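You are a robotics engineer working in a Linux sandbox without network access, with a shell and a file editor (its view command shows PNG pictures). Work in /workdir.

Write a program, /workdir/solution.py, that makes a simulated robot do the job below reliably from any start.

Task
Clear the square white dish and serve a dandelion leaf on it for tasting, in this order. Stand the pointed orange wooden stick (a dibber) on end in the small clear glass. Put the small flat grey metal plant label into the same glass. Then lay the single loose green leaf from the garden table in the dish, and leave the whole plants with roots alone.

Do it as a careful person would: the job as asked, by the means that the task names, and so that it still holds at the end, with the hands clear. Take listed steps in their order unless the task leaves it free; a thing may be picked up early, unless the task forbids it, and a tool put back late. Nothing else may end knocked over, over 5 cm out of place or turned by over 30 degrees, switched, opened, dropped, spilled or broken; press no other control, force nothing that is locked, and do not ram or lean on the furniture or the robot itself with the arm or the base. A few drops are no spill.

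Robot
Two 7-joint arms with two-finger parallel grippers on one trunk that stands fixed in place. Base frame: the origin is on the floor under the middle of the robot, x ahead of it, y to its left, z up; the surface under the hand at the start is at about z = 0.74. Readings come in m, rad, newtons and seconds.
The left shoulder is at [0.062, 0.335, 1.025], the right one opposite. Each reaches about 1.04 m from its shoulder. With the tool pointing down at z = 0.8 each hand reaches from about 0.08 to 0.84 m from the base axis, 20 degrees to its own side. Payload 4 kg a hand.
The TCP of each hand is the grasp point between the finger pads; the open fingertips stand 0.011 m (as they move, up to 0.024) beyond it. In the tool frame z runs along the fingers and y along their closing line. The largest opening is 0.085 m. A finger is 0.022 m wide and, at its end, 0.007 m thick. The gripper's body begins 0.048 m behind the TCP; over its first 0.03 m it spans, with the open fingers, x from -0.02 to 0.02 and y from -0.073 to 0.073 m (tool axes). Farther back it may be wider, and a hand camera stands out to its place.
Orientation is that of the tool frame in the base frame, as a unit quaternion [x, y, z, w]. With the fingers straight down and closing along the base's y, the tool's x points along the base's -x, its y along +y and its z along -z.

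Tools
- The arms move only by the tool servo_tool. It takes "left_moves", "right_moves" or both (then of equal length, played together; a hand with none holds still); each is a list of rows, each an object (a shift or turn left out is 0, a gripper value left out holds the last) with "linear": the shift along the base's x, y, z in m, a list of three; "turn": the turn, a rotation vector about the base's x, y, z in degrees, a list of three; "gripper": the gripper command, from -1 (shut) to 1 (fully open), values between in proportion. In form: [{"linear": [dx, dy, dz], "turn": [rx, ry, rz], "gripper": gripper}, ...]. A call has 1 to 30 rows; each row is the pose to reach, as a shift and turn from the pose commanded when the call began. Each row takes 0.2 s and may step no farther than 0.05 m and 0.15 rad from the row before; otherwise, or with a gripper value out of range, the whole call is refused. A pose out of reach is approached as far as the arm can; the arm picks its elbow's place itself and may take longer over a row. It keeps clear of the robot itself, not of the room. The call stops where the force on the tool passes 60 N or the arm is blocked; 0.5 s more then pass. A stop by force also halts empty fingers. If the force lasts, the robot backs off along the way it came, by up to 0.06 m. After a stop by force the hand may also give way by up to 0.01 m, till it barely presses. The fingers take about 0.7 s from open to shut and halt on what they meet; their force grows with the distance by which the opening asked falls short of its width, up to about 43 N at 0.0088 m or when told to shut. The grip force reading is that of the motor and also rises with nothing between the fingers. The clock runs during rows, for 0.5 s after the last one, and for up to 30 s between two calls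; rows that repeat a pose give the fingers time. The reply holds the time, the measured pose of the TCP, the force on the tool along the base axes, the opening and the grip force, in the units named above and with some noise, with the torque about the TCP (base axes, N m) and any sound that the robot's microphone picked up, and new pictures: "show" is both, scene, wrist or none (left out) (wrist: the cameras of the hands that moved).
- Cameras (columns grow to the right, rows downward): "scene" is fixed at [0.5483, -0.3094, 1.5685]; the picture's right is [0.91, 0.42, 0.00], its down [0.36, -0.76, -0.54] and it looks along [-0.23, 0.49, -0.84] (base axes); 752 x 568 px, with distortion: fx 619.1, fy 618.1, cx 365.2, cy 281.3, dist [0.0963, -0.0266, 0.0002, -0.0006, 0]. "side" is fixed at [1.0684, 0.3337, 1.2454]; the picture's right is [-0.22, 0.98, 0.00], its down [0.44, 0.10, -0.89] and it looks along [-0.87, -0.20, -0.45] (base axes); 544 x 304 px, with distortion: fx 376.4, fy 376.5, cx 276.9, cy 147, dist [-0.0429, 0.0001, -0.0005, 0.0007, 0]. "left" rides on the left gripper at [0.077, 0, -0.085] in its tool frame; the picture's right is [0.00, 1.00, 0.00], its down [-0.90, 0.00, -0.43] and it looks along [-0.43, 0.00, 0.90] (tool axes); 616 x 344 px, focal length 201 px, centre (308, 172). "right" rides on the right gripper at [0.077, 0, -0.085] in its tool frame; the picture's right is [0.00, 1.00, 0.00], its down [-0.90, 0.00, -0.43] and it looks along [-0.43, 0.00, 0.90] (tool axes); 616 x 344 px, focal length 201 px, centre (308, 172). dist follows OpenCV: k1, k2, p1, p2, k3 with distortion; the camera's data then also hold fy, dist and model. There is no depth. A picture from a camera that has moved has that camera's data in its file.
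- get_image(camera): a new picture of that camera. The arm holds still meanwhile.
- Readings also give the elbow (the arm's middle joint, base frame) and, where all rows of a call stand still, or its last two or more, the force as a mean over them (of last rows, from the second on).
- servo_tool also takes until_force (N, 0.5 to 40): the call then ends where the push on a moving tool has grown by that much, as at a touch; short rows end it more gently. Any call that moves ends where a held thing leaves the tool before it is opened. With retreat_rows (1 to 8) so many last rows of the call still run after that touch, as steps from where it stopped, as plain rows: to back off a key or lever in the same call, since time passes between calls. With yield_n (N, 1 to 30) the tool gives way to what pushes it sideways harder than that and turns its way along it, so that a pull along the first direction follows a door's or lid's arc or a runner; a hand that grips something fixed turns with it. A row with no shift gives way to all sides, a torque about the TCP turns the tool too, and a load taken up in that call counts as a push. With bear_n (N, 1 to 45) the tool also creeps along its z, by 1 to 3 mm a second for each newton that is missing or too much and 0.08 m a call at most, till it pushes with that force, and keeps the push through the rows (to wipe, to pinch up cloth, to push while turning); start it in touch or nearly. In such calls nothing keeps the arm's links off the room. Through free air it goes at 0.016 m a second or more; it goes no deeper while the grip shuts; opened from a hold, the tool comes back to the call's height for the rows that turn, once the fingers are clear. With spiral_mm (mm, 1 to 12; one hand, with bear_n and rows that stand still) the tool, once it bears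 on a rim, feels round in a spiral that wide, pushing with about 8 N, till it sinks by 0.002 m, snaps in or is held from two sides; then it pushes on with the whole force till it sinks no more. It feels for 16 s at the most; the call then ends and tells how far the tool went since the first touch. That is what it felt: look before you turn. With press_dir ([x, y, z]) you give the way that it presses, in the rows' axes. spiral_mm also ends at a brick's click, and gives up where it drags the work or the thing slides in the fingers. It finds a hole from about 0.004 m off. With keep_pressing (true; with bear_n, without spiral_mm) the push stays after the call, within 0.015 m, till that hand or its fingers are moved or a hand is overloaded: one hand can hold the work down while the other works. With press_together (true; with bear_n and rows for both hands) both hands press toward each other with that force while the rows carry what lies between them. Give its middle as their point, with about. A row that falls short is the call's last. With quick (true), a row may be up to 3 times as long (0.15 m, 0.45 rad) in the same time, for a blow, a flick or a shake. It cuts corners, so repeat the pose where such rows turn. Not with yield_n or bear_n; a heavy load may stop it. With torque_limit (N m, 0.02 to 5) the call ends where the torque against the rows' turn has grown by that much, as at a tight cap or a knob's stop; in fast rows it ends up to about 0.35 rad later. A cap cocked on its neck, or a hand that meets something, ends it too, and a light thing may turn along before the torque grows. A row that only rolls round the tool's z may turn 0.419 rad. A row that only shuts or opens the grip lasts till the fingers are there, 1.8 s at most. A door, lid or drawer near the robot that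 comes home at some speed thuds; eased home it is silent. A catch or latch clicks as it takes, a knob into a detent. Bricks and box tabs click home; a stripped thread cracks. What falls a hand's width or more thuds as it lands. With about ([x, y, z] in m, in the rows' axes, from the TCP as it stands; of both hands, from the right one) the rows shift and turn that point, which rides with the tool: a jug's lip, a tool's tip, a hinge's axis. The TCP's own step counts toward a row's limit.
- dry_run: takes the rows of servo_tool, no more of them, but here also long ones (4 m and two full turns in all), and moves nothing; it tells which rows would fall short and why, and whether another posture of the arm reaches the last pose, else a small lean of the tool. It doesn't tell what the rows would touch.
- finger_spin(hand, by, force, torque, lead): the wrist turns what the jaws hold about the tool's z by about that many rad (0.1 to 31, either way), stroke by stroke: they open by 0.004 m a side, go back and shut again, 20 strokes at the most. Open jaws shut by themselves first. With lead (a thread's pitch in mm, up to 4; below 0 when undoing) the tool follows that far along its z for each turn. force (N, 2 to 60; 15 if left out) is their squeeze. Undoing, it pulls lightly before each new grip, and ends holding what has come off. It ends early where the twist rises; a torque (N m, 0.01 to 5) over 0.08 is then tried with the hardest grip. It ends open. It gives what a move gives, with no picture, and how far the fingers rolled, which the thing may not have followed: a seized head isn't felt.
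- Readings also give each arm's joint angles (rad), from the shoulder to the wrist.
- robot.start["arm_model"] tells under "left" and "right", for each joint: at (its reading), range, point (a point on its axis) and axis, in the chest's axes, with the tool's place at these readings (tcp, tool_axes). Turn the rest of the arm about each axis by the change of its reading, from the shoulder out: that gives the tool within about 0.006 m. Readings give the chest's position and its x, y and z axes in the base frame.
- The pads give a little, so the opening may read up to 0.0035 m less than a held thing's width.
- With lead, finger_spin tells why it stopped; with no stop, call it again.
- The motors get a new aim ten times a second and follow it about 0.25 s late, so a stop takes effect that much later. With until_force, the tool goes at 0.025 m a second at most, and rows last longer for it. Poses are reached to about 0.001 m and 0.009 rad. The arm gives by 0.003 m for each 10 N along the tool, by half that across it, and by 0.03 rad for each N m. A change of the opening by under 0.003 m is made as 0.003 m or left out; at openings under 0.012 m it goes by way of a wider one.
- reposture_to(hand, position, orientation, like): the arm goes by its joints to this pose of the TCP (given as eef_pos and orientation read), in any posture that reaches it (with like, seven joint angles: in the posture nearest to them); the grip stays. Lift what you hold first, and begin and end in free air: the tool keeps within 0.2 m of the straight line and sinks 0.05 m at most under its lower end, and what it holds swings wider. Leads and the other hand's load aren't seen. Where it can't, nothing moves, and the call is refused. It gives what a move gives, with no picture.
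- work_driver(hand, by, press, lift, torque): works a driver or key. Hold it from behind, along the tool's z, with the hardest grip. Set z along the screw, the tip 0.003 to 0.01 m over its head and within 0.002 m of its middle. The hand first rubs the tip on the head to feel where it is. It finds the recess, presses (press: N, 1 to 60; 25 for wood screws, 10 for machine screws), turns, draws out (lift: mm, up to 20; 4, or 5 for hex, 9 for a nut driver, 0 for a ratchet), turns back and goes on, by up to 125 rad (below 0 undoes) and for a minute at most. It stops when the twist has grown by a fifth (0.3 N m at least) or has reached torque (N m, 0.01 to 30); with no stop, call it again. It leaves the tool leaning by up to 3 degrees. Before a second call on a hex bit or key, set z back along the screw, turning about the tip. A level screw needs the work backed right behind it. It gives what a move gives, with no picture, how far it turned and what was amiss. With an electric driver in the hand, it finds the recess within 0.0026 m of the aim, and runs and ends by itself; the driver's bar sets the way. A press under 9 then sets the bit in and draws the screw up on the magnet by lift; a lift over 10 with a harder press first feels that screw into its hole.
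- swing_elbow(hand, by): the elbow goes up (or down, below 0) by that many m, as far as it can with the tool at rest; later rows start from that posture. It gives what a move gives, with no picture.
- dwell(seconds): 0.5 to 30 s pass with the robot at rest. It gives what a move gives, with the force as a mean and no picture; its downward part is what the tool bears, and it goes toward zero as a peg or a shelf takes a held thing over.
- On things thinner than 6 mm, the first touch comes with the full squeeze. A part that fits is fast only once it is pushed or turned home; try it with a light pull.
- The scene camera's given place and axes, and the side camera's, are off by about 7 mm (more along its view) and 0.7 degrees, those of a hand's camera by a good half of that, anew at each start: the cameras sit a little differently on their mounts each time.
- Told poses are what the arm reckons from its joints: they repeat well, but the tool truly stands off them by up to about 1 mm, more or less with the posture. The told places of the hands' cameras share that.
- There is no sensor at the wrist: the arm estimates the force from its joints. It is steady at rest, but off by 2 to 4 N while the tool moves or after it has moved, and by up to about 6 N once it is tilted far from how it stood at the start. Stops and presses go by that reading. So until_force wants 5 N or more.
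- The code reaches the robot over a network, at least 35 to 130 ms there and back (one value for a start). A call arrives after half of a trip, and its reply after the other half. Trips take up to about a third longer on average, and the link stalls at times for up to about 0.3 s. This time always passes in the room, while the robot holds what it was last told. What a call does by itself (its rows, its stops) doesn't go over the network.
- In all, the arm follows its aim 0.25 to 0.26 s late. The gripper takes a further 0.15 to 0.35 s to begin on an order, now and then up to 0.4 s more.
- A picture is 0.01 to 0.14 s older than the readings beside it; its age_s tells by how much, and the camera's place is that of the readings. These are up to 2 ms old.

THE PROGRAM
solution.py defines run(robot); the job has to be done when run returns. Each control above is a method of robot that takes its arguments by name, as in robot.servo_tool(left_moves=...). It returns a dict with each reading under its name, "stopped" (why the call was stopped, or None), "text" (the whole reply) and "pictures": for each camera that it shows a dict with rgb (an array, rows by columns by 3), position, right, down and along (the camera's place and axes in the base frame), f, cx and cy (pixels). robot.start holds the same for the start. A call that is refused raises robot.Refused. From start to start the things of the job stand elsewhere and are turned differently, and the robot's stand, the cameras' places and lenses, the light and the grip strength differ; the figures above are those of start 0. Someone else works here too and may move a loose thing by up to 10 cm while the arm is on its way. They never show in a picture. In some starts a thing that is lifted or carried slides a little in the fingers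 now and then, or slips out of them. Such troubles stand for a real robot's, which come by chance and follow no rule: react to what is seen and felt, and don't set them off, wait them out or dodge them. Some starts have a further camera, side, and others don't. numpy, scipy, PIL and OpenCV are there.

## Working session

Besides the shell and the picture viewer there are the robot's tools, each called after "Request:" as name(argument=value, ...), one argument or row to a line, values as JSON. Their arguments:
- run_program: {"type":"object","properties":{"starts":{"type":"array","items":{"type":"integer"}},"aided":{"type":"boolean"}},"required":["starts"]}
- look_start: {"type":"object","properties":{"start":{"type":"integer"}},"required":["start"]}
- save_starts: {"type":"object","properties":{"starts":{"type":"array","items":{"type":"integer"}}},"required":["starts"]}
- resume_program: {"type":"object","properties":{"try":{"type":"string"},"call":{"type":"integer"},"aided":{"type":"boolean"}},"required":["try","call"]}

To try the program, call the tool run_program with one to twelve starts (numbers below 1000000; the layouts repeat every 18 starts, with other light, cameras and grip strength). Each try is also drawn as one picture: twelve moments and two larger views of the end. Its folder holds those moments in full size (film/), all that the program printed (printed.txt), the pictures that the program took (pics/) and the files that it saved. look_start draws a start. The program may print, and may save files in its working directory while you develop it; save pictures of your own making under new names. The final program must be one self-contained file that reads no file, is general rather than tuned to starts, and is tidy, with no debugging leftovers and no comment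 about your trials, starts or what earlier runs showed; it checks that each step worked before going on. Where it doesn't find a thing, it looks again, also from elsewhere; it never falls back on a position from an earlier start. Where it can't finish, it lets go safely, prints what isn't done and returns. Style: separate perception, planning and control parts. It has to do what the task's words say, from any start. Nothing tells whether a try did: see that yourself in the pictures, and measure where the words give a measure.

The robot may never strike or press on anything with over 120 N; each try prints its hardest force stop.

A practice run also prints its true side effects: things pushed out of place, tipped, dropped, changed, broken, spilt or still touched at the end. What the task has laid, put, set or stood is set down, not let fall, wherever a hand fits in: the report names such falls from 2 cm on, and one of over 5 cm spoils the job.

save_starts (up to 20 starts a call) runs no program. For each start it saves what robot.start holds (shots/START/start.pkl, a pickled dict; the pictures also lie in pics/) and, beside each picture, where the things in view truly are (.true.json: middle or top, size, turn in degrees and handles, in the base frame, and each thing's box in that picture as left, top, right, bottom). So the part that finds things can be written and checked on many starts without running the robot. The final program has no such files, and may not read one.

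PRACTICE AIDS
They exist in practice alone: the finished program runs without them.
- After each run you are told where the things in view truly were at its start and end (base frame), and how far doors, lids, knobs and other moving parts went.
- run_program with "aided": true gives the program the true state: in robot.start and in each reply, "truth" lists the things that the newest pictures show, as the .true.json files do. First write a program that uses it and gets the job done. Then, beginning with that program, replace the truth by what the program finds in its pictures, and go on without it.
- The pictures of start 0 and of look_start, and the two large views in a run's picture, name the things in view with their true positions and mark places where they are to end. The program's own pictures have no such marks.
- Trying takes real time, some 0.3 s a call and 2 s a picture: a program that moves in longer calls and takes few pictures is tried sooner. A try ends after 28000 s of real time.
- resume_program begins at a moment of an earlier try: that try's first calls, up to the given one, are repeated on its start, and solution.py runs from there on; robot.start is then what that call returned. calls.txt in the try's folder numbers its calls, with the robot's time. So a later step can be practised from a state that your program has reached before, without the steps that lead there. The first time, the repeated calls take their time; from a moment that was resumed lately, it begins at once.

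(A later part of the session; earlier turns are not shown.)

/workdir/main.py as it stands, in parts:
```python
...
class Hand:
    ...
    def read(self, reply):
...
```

```bash
cd /workdir; sed -n 1051,1420p solution.py
```

```text
        room = world.hand_room(poses, 0.0)
        if room > 0.003 and min(world.headroom(pose.to_base(hand_points(0.0, True))) for pose in poses) > 0.002:
            landing = world.room(rod_points(label, LABEL_LENGTH) + 0.01 * across)
            options.append((min(room, 0.012) + min(landing, 0.01) - 0.2 * abs(offset) - 0.01 * awkwardness(touch),
                            poses))
    return ranked(options)


def label_perches(world, grasp, width):
    """Ways to lay the grasped label across the dish's rim, where one end overhangs and can be gripped deeply."""
    options = []
    for side, aside in itertools.product(range(4), (-0.025, -0.012, 0.0, 0.012, 0.025)):
        yaw = world.dish.yaw + 90 * side
        middle = world.dish.centre + 0.0465 * direction(yaw) + aside * direction(yaw + 90)
        regrasp = label_grasp(resting_label(*middle[:2], yaw, world.dish), -30, 0)
        for label in (grasp.thing, grasp.thing.reversed()):
            lay = carried(grasp.pose, label, Rod(middle + (DISH_RIM + 0.004) * UP, direction(yaw)))
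            lay = lay.shifted(max(0.002 - world.headroom(lay.to_base(hand_points(width, True))), 0.0) * UP)
            poses = [lay.shifted(0.025 * UP), lay]
            room = min(world.hand_room([regrasp], LABEL_OPENING), world.hand_room(poses, width))
            if room > 0.004:
                cost = (0.1 * flat_distance(middle, label.centre) + 1e-4 * abs(lay.heading() - grasp.pose.heading())
                        + 0.02 * (awkwardness(regrasp) + awkwardness(lay)))
                options.append((min(room, 0.015) - cost, poses))
    return ranked(options)


def label_grasp(label, tilt, roll, reach=0.023):
    rot = turn(label.axis, roll) @ tool(yaw_of(label.axis), tilt)
    return placing(rot, low_edge(tilt), label.at(reach) - 0.007 * UP)


def label_grasps(world, label):
    """Deep grasps of the label's raised end."""
    options = []
    label = label if label.axis[2] > 0 else label.reversed()
    for tilt, roll, reach in itertools.product((-30, -22, -14, -38), (0, -10, 10), (0.023, 0.025, 0.027)):
        pose = label_grasp(label, tilt, roll, reach)
        room = world.hand_room([pose, pose.backed(0.025)], LABEL_OPENING)
        headroom = world.headroom(pose.to_base(hand_points(LABEL_OPENING, True)))
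        if room > 0.002 and headroom > -0.001:
            cost = (2e-4 * abs(tilt + 30) + 3e-4 * abs(roll) + 0.5 * (reach - 0.023)
                    + 0.008 * awkwardness(pose.backed(0.04)))
            options.append((min(room, 0.01) + 2 * min(headroom, 0.001) - cost,
                            Grasp(pose.backed(0.04), pose, label)))
    return ranked(options)


def label_drops(world, held, present):
    """Ways to put the held label's free end as low into the glass as the fingers and the dibber allow.

    Each is a pose over the glass and a pose in which to let go.
    """
    options = []
    floor = world.glass.centre + GLASS_FLOOR * UP
    lean = yaw_of(world.standing.at(-0.01) - floor)
    edges = np.vstack([rod_points(held, LABEL_LENGTH) + [0, side, 0] for side in (-0.005, 0.005)])
    near = np.vstack([hand_points(LABEL_RELEASE, True), edges])
    for swing, rise, back, share in itertools.product(range(-90, 91, 15), (70, 77, 84), (0.010, 0.014), (0.5, 1)):
        heading = lean + swing
        rot = turn_onto(tool(heading, 25) @ held.axis, direction(heading, rise)) @ tool(heading, 25)
        foot = floor - back * direction(lean + share * swing)
        way = direction(heading + 180, 84)
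        landing = world.room(placing(rot, held.at(-LABEL_LENGTH / 2), foot).to_base(edges))
        for height in np.arange(0.003, 0.032, 0.003):
            pose = placing(rot, held.at(-LABEL_LENGTH / 2), foot + height * UP)
            tight = world.room(np.vstack([pose.shifted(lift * way).to_base(near) for lift in (0, 0.02, 0.04)]))
            if tight > 0.002:
                poses = [pose.shifted(0.06 * way), pose]
                wide = World(world.obstacles).hand_room(poses, LABEL_RELEASE)
                if wide > 0.008 and world.hand_room(poses, LABEL_RELEASE) > 0.002:
                    merit = (3 * min(tight, 0.005) + 2 * min(landing, 0.003) + 0.3 * min(wide, 0.02) - 0.6 * height
                             - 2e-5 * abs(pose.heading() - present) - 0.005 * awkwardness(pose))
                    options.append((merit, poses))
                if tight > 0.005:
                    break
    return ranked(options)


def leaf_grasps(world, leaf):
    """Pinches of the stem from above, with the camera over the blade, and not where one has just failed."""
    options = []
    for offset, swing in itertools.product((0.0, -0.014, 0.012, 0.025, 0.045), (0, -15, 15, -30, 30, -50, 50)):
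        grip = leaf.at(offset - LEAF_GRIP)
        pose = placing(tool(yaw_of(-leaf.axis) + swing), [0, 0, FINGER_TIP], grip)
        pose = pose.backed(-world.headroom(pose.to_base(hand_points(LEAF_OPENING, True))))
        room = world.hand_room([pose, pose.shifted(0.04 * UP)], LEAF_OPENING)
        uneven = pose.pos[2] - FINGER_TIP - world.dish.surface(grip)
        if room > 0.003 and uneven < 0.002:
            failures = sum(flat_distance(grip, place) < 0.015 for place in world.failed_pinches)
            options.append((min(room, 0.012) - 0.25 * abs(offset) - 2e-4 * abs(swing) - 0.03 * failures,
                            Grasp(pose.shifted(0.115 * UP), pose, leaf)))
    return ranked(options)


def leaf_lays(world, held, present):
    """Poses that bring the leaf down along a diagonal of the dish, leaning back to lift the drooping blade."""
    options = []
    for corner, tilt, ahead in itertools.product(range(4), (-22, -12, 0), (0.001, 0.009)):
        yaw = world.dish.yaw + 45 + 90 * corner
        grip = world.dish.centre + (DISH_FLOOR + 0.011) * UP + (min(held.centre[0], LEAF_GRIP) - ahead) * direction(yaw)
        pose = placing(tool(yaw, tilt), [0, 0, FINGER_TIP], grip)
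        room = world.hand_room([pose, pose.shifted(0.04 * UP)], 0.02)
        if room > 0.004:
            cost = 3e-4 * (tilt + 22) + 0.3 * ahead + 3e-5 * abs(pose.heading() - present) + 0.01 * awkwardness(pose)
            options.append((min(room, 0.02) - cost, [pose.shifted(0.07 * UP), pose]))
    return ranked(options)

# ======================================================================================
# Control
# ======================================================================================

FIRM_HOLD = 9.5   # newtons


class Hand:
    """One arm: moves it along poses and keeps its newest readings."""

    def __init__(self, robot, side):
        self.robot, self.side = robot, side
        self.read(robot.start)

    def read(self, reply):
        self.reply = reply
        self.pose = Pose(np.array(reply[self.side + "_eef_pos"], float),
                         Rotation.from_quat(reply[self.side + "_orientation"]).as_matrix())
        self.width = reply[self.side + "_width"]
        self.squeeze = reply[self.side + "_grip_force"]
        self.joints = reply[self.side + "_joint angles"]
        self.heading = self.pose.heading(near=180 - math.degrees(self.joints[6]))

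    def contorted(self):
        """With its shoulder wound back or its forearm rolled over, the arm reaches few poses."""
        return abs(self.joints[0]) > 1.5 or abs(self.joints[4]) > 1.6

    def rows(self, poses):
        return [{"linear": (p.pos - self.pose.pos).tolist(),
                 "turn": Rotation.from_matrix(p.rot @ self.pose.rot.T).as_rotvec(degrees=True).tolist()}
                for p in poses]

    def servo(self, rows, **options):
        self.read(self.robot.servo_tool(**{self.side + "_moves": rows}, **options))
        return self.reply["stopped"]

    def reaches(self, path):
        rows = self.rows(interpolate([self.pose] + path, self.heading, 0.5, 45))
        return "fall short" not in self.robot.dry_run(**{self.side + "_moves": rows})["text"]

    def move(self, path, step=0.04, turn_step=7.5, width=None, **options):
        """Follow the path; returns why the hand was stopped, or None."""
        poses = interpolate([self.pose] + path, self.heading, step, turn_step)
        poses.append(poses[-1])
        for first in range(0, len(poses), 22):
            stretch = poses[first:first + 22]
            rows = self.rows(stretch)
            if width is not None:
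                rows[0]["gripper"] = 2 * width / FULL_OPENING - 1
            stopped = self.servo(rows, **options)
            if stopped or not self.pose.near(stretch[-1], 0.012, 6):
                return stopped or "the arm fell short"
        return None

    def grip(self, width, rows=4):
        return self.servo([{"gripper": min(2 * width / FULL_OPENING - 1, 1.0)}] * rows)

    def clamp(self, widths=(0.0,)):
        """Close to the first width that gives a firm hold; fingers that stall early are eased and shut again."""
        for width in widths:
            self.grip(width)
            if self.squeeze > FIRM_HOLD or self.width < width + 0.0003:
                return
        self.grip(self.width + 0.004)
        self.grip(widths[-1])

    def press(self, depth):
        self.servo([{"linear": [0.0, 0.0, -depth]}] * 2)

    def picture(self):
        self.servo([{}], show="wrist")
        return self.reply["pictures"][self.side]

    def reposture(self, pose, joints):
        self.read(self.robot.reposture_to(hand=self.side, position=pose.pos.tolist(), like=joints,
                                          orientation=Rotation.from_matrix(pose.rot).as_quat().tolist()))

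    def swing_aside(self, shoulder, goal):
        """Swing the arm about its shoulder, which leaves the wrist as it is."""
        sweep = yaw_of(goal - shoulder) - yaw_of(self.pose.pos - shoulder)
        start = self.pose
        poses = [Pose(start.pos + t * (goal - start.pos), turn(UP, t * sweep) @ start.rot)
                 for t in np.linspace(0, 1, 21)[1:]]
        self.servo(self.rows(poses))



# ======================================================================================
# The job
# ======================================================================================

RIGHT_SHOULDER, RIGHT_REST = np.array([0.062, -0.335, 1.025]), np.array([0.27, -0.58, 1.08])
EASY_POSTURE = [0.4, 0.1, 0.0, 1.7, 0.0, 1.3, -0.3]   # joint angles in radians
SURVEY = [(75, -10, (0.45, -0.17, 1.06)), (130, -15, (0.42, 0.00, 1.02)), (180, 15, (0.55, 0.12, 1.09)),
          (180, -8, (0.43, 0.25, 1.05)), (230, -20, (0.53, 0.42, 1.07)), (285, -10, (0.52, 0.28, 1.03))]
SWEEP = [(x, y) for x, ys in ((0.38, (-0.25, -0.05, 0.15, 0.35)), (0.56, (0.4, 0.2, 0.0, -0.2))) for y in ys]
PINCH_PRESS = 0.005
ATTEMPTS = 12


class Setback(Exception):
    """A step did not work out; the job looks again and goes on from what it sees."""


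@dataclass
class Load:
    """What the hand carries."""
    points: np.ndarray   # in the tool frame
    source: Pose         # where it was taken
    least_width: float   # the fingers are empty when they read less


class Job:
    def __init__(self, robot):
        self.robot = robot
        self.hand = Hand(robot, "left")
        self.calibration = Calibration(np.zeros(3), np.zeros(3), np.ones(3))
        self.world = World([])
        self.load = None
        self.survey_views = []
        self.views = []   # since the latest search began
        self.seen = {}   # where each thing was last seen
        self.lean = 180.0             # the way in which the dibber is stood to lean
        self.glass_views = []         # of the glass with the dibber alone in it
        self.label_lifted = False     # since it was last seen lying; so too the next two
        self.label_released = False   # inside the glass
        self.label_missing = False    # in a search of the whole table
        self.leaf_laid = False

    # ---- Getting about ----

    def body(self, width=None):
        points = hand_points(round(max(width or 0, self.hand.width), 3))
        return np.vstack([points, self.load.points]) if self.load else points

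    def carry_out(self, path, **options):
        stopped = self.hand.move(path, **options)
        if stopped:
            raise Setback("a move was cut short: " + stopped)

    def feel(self, path, step=0.003, beyond=0.0):
        """Go slowly along the path, and so far beyond it downward; True if the hand touched something.

        The force reading is rough, so a touch short of the path's end counts only if it comes twice.
        """
        hand, goal, earlier = self.hand, path[-1], None
        path = path[:-1] + [goal.shifted(-beyond * UP)]
        for _ in range(5):
            stopped = hand.move(path, step=step, until_force=5)
            if not stopped:
                return False
            if "force" not in stopped:
                raise Setback("a move was cut short: " + stopped)
            if hand.pose.pos[2] < goal.pos[2] + 0.002 or earlier and hand.pose.near(earlier, 0.0015, 5):
                break
            earlier, path = hand.pose, path[-1:]
        return True

    def travel(self, goal, width=None, then=()):
        """Take a clear route to the pose, if the arm can also go on through `then`; tells whether it did."""
        hand = self.hand
        for path in itertools.islice(routes(self.world, hand.pose, hand.heading, goal, self.body(width)), 0, 4, 3):
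            if hand.reaches(path + list(then)):
                self.carry_out(path, width=width)
                return True
        return False

    def approach(self, plans, what, width=None):
        """Travel to the first pose of the best plan whose poses are all in reach."""
        plans = list(itertools.islice(plans, 25))
        for poses in plans:
            if self.travel(poses[0], width, poses[1:]):
                return poses
        if plans and self.unwind():
            return self.approach(plans, what, width)
        raise Setback("there is no clear way to " + what)

    def within_reach(self, grasps):
        return any(self.hand.reaches([grasp.hover, grasp.pose]) for grasp in grasps[:12])

    def rise(self):
        hand = self.hand
        hand.move([Pose(at_height(hand.pose.pos, max(hand.pose.pos[2], TABLE + 0.25)), hand.pose.rot)])

    def unwind(self):
        """Bring a contorted arm back to an easy posture; tells whether that was needed and worked."""
        hand = self.hand
        if not hand.contorted():
            return False
        hub = at_height(HUB, TABLE + 0.3)
        if hand.pose.pos[2] < TABLE + 0.24 and not self.travel(Pose(hub, hand.pose.rot)):
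            self.rise()
        hand.reposture(Pose(hub, tool(180)), EASY_POSTURE)
        return not hand.contorted()

    def set_fingers_down(self, pose, press=0.001):
        """Lower the fingers to the ground; the arm gives, so each millimetre of press adds a few newtons."""
        self.carry_out([pose.shifted(0.02 * UP)], step=0.02)
        self.feel([pose.shifted(0.005 * UP)])
        if self.hand.pose.pos[2] > pose.pos[2] + 0.007:
            raise Setback("the fingers meet something above the ground")
        self.feel([pose], 0.001, beyond=0.005)
        self.hand.press(press)

    def take_up(self, points, least_width):
        self.load = Load(points, self.hand.pose, least_width)
        self.check_load()

    def check_load(self):
        if self.hand.width < self.load.least_width:
            raise Setback("the fingers are empty")

    def release(self, width):
        self.load = None
        self.hand.grip(width)

    def let_go(self):
        """Put back what the hand may still hold, and rise clear."""
        hand, load = self.hand, self.load
        if load and hand.width > load.least_width:
            with contextlib.suppress(Setback):
                if not hand.pose.near(load.source, 0.03, 5):
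                    self.travel(load.source.shifted(0.03 * UP))
                self.feel([Pose(at_height(hand.pose.pos, load.source.pos[2]), hand.pose.rot)])
        self.release(hand.width + 0.008)
        hand.move([hand.pose.shifted(0.04 * UP)], step=0.015)

    # ---- Looking ----

    def view(self):
        picture = self.hand.picture()
        self.views.append(View(picture, self.hand.pose, self.hand.width, self.calibration))
        return self.views[-1]

    def look_at(self, point, heading=None, distance=0.21, slant=5.0):
        heading = self.hand.heading if heading is None else heading
        width = None if self.load else FULL_OPENING
        if self.load:
            point = point + 0.06 * direction(heading + 90)   # to see past it
        else:
            self.unwind()
        self.approach(([pose] for pose in viewpoints(self.world, point, heading, distance, slant, self.body(width))),
                      "a viewpoint", width)
        return self.view()

    def search(self, name, find, places=(), heading=None, distance=0.22):
        """Look for a thing where it was, at other likely places, then all over; find(view, grid) tells it."""
        last, self.views = self.seen.get(name), []
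        likely = ([last.centre] if last else []) + list(places)
        for index, place in enumerate(likely + SWEEP):
            point = at_height(place, TABLE)
            try:
                view = self.look_at(point, heading, distance if index < len(likely) else 0.28)
                found = find(view, Grid(point[:2], 0.2, 0.0015))
                if found and flat_distance(found.centre, point) > 0.05:
                    view = self.look_at(at_height(found.centre, TABLE), heading, distance)
                    found = find(view, Grid(found.centre[:2], 0.14, 0.0015))
            except Setback:
                found = None
            if self.load:
                self.check_load()
            if found:
```

```bash
cd /workdir; sed -n 1421,1764p solution.py
```

```text
                self.seen[name] = found
                return found
        raise Setback(f"the {name} is nowhere to be seen")

    def close_in(self, name, find, plan, width):
        """Hover over a thing and look again, until the hand is at the start of a grasp that plan() still gives."""
        grasps = plan(self.world, self.seen[name])
        for _ in range(6):
            self.approach(([grasp.hover, grasp.pose] for grasp in grasps), "the " + name, width)
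            found = find(self.view(), Grid(self.seen[name].centre[:2], 0.2, 0.0015))
            if not found:
                continue
            self.seen[name] = found
            grasps = plan(self.world, found)
            for grasp in grasps:
                if grasp.hover.near(self.hand.pose, 0.008, 6) and self.hand.reaches([grasp.pose]):
                    return grasp
        raise Setback(f"the {name} is no longer where it was")

    def survey(self):
        """Look over the table, calibrate the camera on it, and find the things."""
        hand, world = self.hand, self.world
        views = [self.view()]
        self.unwind()
        for heading, tilt, lens in SURVEY if hand.heading < 180 else SURVEY[::-1]:
            if self.travel(placing(tool(heading, tilt), LENS, lens), FULL_OPENING):
                views.append(self.view())
        self.calibration, self.survey_views = calibrate(views, self.calibration), views
        world.top = find_table(views)
        world.dish = self.seen["dish"] = find_dish(views, WORK_AREA)
        world.obstacles = find_obstacles(views, world.top, world.dish)
        if not world.dish:
            self.locate_dish()
        self.seen["dibber"] = find_lying_dibber(views, WORK_AREA, world.dish)
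        self.seen["leaf"] = find_leaf(views, WORK_AREA)
        places = glass_candidates(views, NEAR_AREA, world.obstacles, 3)
        self.locate_glass([centre for centre, _ in places], 180)

    # ---- Dish and glass ----

    def locate_dish(self):
        self.world.dish = self.search("dish", lambda view, grid: find_dish([view], grid, self.world.dish))
        return self.world.dish

    def track_dish(self, view):
        """Note where the dish is, if the view shows it from well above."""
        dish = find_dish([view], Grid(self.world.dish.centre[:2], 0.2, 0.002), self.world.dish)
        if not dish or elevation_of(view.position - dish.centre) < 52:
            return None
        self.world.dish = self.seen["dish"] = dish
        return dish

    def glass_in(self, view, grid):
        (centre, score), = glass_candidates([view], grid, self.world.obstacles, 1, self.world.glass)
        return Column(centre, GLASS_RADIUS, GLASS_RIM) if score > 0.46 else None

    def locate_glass(self, places=(), heading=None, distance=0.22):
        """Find the glass from above; tells whether it is where it was."""
        world, before = self.world, self.world.glass
        world.glass = self.search("glass", self.glass_in, places, heading, distance)
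        if world.standing:
            world.standing.centre += world.glass.centre - before.centre
        return before and flat_distance(before.centre, world.glass.centre) < 0.004

    def hover_over_glass(self, plan, held):
        """Bring the held thing to the start of a way into the glass, afresh if the glass has moved."""
        world, confirmed = self.world, False
        for _ in range(4):
            poses = self.approach(plan(world, held, self.hand.heading), "the glass")
            glass = self.glass_in(self.view(), Grid(world.glass.centre[:2], 0.14, 0.001))
            self.check_load()
            if confirmed or glass and flat_distance(glass.centre, world.glass.centre) < 0.004:
                return poses
            confirmed = self.locate_glass(distance=0.27)
        raise Setback("the glass does not stay where it is seen")

    def inspect_glass(self):
        """Look at the glass from above and from two sides, and note how the dibber stands in it."""
        world = self.world
        self.locate_glass(heading=self.lean, distance=0.27)
        views = self.views[-1:]
        for side in (-45, 45):
            views.append(self.look_at(world.glass.centre + 0.04 * UP, self.lean + side, 0.22, 25))
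        world.standing = find_standing_dibber(views, world.glass)
        return views

    # ---- The dibber ----

    def find_dibber(self, view, grid):
        self.track_dish(view)
        return find_lying_dibber([view], grid, self.world.dish)

    def grasp_dibber(self, plan):
        hand = self.hand
        grasp = self.close_in("dibber", self.find_dibber, plan, DIBBER_OPENING)
        self.carry_out([grasp.pose.backed(0.025)], step=0.015)
        self.feel([grasp.pose])
        hand.clamp()
        held = centred(grasp.thing.into(hand.pose))
        self.take_up(rod_points(held, DIBBER_LENGTH), 0.005)
        if hand.width > 0.021 or not hand.pose.near(grasp.pose, 0.005, 3):
            raise Setback("the fingers do not sit well on the dibber")
        self.carry_out([hand.pose.shifted(0.05 * UP)], step=0.015)
        return grasp, held

    def perch_dibber(self):
        """Move the dibber from where the fingers cannot get at its shaft."""
        grasp, _ = self.grasp_dibber(dibber_holds)
        over, lay = self.approach(dibber_perches(self.world, grasp), "the dish's rim")
        self.feel([lay])
        self.release(DIBBER_OPENING)
        self.carry_out([over], step=0.015)

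    def pick_dibber(self):
        world = self.world
        for _ in range(2):
            last = self.seen.get("dibber")
            dibber = self.search("dibber", self.find_dibber, [world.dish.centre, world.glass.centre],
                                 last and yaw_of(last.axis) % 360)
            if self.within_reach(dibber_grasps(world, dibber)):
                break
            self.perch_dibber()
        return self.grasp_dibber(dibber_grasps)[1]

    def stand_dibber(self):
        held = self.pick_dibber()
        _, inside, stand, clear = self.hover_over_glass(dibber_stands, held)
        self.lean = stand.heading()
        if self.feel([inside], 0.005) and not self.hand.pose.near(inside, 0.005, 3):
            raise Setback("the dibber meets something on its way into the glass")
        if not self.feel([stand.shifted(0.01 * UP), stand.shifted(0.002 * UP)], 0.001, beyond=0.009):
            raise Setback("the dibber does not meet the glass's floor")
        self.world.standing = held.out_of(self.hand.pose)
        self.release(0.03)
        self.carry_out([clear], step=0.015)

    def dibber_is_in(self):
        self.glass_views = self.inspect_glass()
        return bool(self.world.standing)

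    # ---- The label ----

    def find_label(self, view, grid):
        world = self.world
        self.track_dish(view)
        return find_lying_label(view, grid, world.top, world.dish, world.obstacles + [world.glass])

    def topple_label(self, label):
        _, start, end = self.approach(label_nudges(self.world, label), "the label", 0.0)
        if self.feel([start]) and not self.hand.pose.near(start, 0.003, 3):
            raise Setback("the fingers meet something beside the label")
        self.carry_out([end], step=0.004)
        self.carry_out([end.shifted(0.04 * UP)], step=0.015)

    def locate_label(self):
        """Find the label where it lies; one that stands on its long edge is first nudged over."""
        world = self.world
        search = functools.partial(self.search, "label", self.find_label, [world.dish.centre, world.glass.centre], 170)
        try:
            lying, upright = search(), None
        except Setback:
            lying, upright = None, find_upright_label(self.views, self.survey_views, world.top, world.dish,
                                                      world.obstacles + [world.glass])
            if not upright:
                self.label_missing = self.label_lifted
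                raise
        self.label_lifted = self.label_released = self.label_missing = False
        if upright:
            self.seen["label"] = upright
            self.topple_label(upright)
        return lying or search()

    def drag_label(self):
        """Draw the label away from what leaves the fingers no room beside it."""
        hand = self.hand
        _, press, goal = self.approach(label_drags(self.world, self.seen["label"]), "the label", 0.0)
        self.set_fingers_down(press)
        self.carry_out([hand.pose.shifted(goal.pos - press.pos - 0.001 * UP)], step=0.004)
        self.carry_out([hand.pose.shifted(0.04 * UP)], step=0.015)

    def pinch_label(self, grasp):
        """The pads get hardly a millimetre of the flat label's ends, so they bear on the ground while they close."""
        hand = self.hand
        self.set_fingers_down(grasp.pose, PINCH_PRESS)
        hand.grip(LABEL_LENGTH - 0.004, 2)
        hand.press(-PINCH_PRESS - 0.002)
        self.take_up(rod_points(grasp.thing.into(hand.pose), LABEL_LENGTH), LABEL_LENGTH - 0.002)

    def grasp_label(self, grasp):
        """Close on the leaning label's edges, no harder than it takes to hold it."""
        hand = self.hand
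        self.carry_out([grasp.pose.shifted((grasp.hover.pos - grasp.pose.pos) / 2)], step=0.015)
        self.feel([grasp.pose])
        hand.clamp((0.007, 0.002))
        if hand.width > LABEL_WIDTH + 0.002:
            raise Setback("the fingers do not close on the label")
        held = centred(grasp.thing.into(hand.pose))
        self.take_up(rod_points(held, LABEL_LENGTH), LABEL_WIDTH - 0.0015)
        return held

    def perch_label(self, plan, take, width):
        """Take the label in the best way that it allows, and lay it across the dish's rim."""
        hand, world = self.hand, self.world
        grasp = self.close_in("label", self.find_label, plan, width)
        perches = [poses for poses in label_perches(world, grasp, width)[:6] if hand.reaches(poses)]
        if not perches:
            raise Setback("there is no place on the rim for the label")
        over, lay = perches[0]
        take(grasp)
        if world.dish.outside(grasp.thing.centre) < 0 and lay.near(hand.pose, 0.09, 35):
            raised = Pose(at_height(hand.pose.pos, max(hand.pose.pos[2] + 0.008, lay.pos[2])), hand.pose.rot)
            self.carry_out([raised], step=0.012)   # a move that begins in a press ends a little low
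            self.carry_out([raised, lay], step=0.012)
        else:
            self.carry_out([hand.pose.shifted(0.04 * UP)], step=0.015)
            self.check_load()
            over, lay = self.approach(perches, "the dish's rim")
            self.carry_out([lay], step=0.012)
        self.release(width)
        self.carry_out([over], step=0.015)

    def pick_label(self):
        """Take the label by a raised end; one that has none within reach is first laid across the rim."""
        hand, world = self.hand, self.world
        for _ in range(7):
            label = self.locate_label()
            leaning = abs(elevation_of(label.axis)) > 8
            if leaning and self.within_reach(label_grasps(world, label)):
                break
            if leaning and self.within_reach(label_holds(world, label)):
                self.perch_label(label_holds, self.grasp_label, LABEL_OPENING)
            elif not leaning and self.within_reach(label_pinches(world, label)):
                self.perch_label(label_pinches, self.pinch_label, LABEL_SPAN)
            else:
                self.drag_label()
        else:
            raise Setback("the label does not come to lie where it can be taken")
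        held = self.grasp_label(self.close_in("label", self.find_label, label_grasps, LABEL_OPENING))
        self.carry_out([hand.pose.shifted(0.04 * UP)], step=0.012)
        self.check_load()
        self.label_lifted = True
        return held

    def put_label(self):
        if not self.world.standing:
            raise Setback("the dibber is not seen standing in the glass")
        over, drop = self.hover_over_glass(label_drops, self.pick_label())
        if self.feel([drop], 0.004) and not self.hand.pose.near(drop, 0.015, 5):
            raise Setback("the label meets something on its way into the glass")
        self.label_released = True
        self.release(LABEL_RELEASE)
        self.carry_out([over], step=0.012)

    def label_is_in(self):
        """The label shows in the glass.  Edge on it hardly shows; then it has to have gone there and nowhere else."""
        world = self.world
        views = self.inspect_glass()
        if not world.standing:
            return False
        clarity = label_in_glass(views, self.glass_views, world.glass)
        if clarity > 0.3:
            return True
        if sum([clarity > 0.1, self.label_released, self.label_missing]) < 2:
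            return False
        if self.label_missing:
            print("the label does not show clearly in the glass; it is taken to be there, as it is nowhere else")
        return self.label_missing or not self.find_label(views[0], Grid(world.glass.centre[:2], 0.2, 0.0015))

    # ---- The leaf ----

    def find_leaf(self, view, grid):
        return find_leaf([view], grid)

    def pick_leaf(self):
        hand, world = self.hand, self.world
        self.search("leaf", self.find_leaf, [world.dish.centre], 150, 0.25)
        grasp = self.close_in("leaf", self.find_leaf, leaf_grasps, LEAF_OPENING)
        try:
            self.set_fingers_down(grasp.pose)
            hand.clamp()
            self.take_up(np.linspace([0, 0, FINGER_TIP], [0.1, 0, 0.07], 12), 0.0005)
        except Setback:
            world.failed_pinches += (grasp.pose.pos,)
            raise
        self.carry_out([hand.pose.shifted(0.07 * UP)], step=0.012)
        self.check_load()
        return grasp.thing.into(grasp.pose)

    def lay_leaf(self):
        hand, world = self.hand, self.world
        self.leaf_laid = False
        held = self.pick_leaf()
        for _ in range(4):
            over, lay = self.approach(leaf_lays(world, held, hand.heading), "the dish")
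            self.check_load()
            planned = world.dish
            dish = self.track_dish(self.view()) or self.locate_dish()
            if flat_distance(dish.centre, planned.centre) < 0.005 and hand.pose.near(over, 0.005, 3):
                break
        else:
            raise Setback("the dish does not stay where it is seen")
        self.carry_out([lay.shifted(0.012 * UP)], step=0.012)
        self.feel([lay])
        self.seen["leaf"], self.leaf_laid = None, True
        self.release(0.02)
        self.carry_out([over], step=0.012)

    def leaf_is_in(self):
        dish = self.locate_dish()
        return self.leaf_laid and leaf_in_dish(self.views[-1], dish)

    # ---- The whole ----

    def attempt(self, action):
        """Run an action; after a setback, let go safely and return None."""
        try:
            return action()
        except (Setback, self.robot.Refused) as setback:
            print(setback)
            self.let_go()
            return None

    def accomplish(self, step, check):
        for _ in range(ATTEMPTS):
            self.attempt(step)
            if self.attempt(check):
                return True
        return False

    def run(self):
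        steps = [("stand the dibber in the glass", self.stand_dibber, self.dibber_is_in),
                 ("put the label into the glass", self.put_label, self.label_is_in),
                 ("lay the leaf in the dish", self.lay_leaf, self.leaf_is_in)]
        Hand(self.robot, "right").swing_aside(RIGHT_SHOULDER, RIGHT_REST)
        done = 0
        if self.accomplish(self.survey, lambda: self.world.glass):
            while done < len(steps) and self.accomplish(*steps[done][1:]):
                done += 1
        self.rise()
        print("Not done: " + "; ".join(name for name, _, _ in steps[done:]) if steps[done:] else "The job is done.")


def run(robot):
    Job(robot).run()
```

```bash
cd /workdir; cat mk.sh; python - <<'E'
import re
s=open('main.py').read()
s=re.sub(r"\n+(# =+\n# (?:Planning|Control|The job|Perception)\n)", r"\n\n\n\1", s)
open('final.py','w').write(s)
E
diff main.py final.py; cp final.py solution.py; python -c "import solution"; md5sum solution.py
```

```text
cd /workdir; cat src/[a-e]*.py > main.py; cat main.py src/z_dev.py > solution.py; python -c "import solution"; python chk.py
811a812
> 
1158a1160
> 
1243d1244
< 
b63d3c7fb182ceedc8a8e5846f28df21  solution.py
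```

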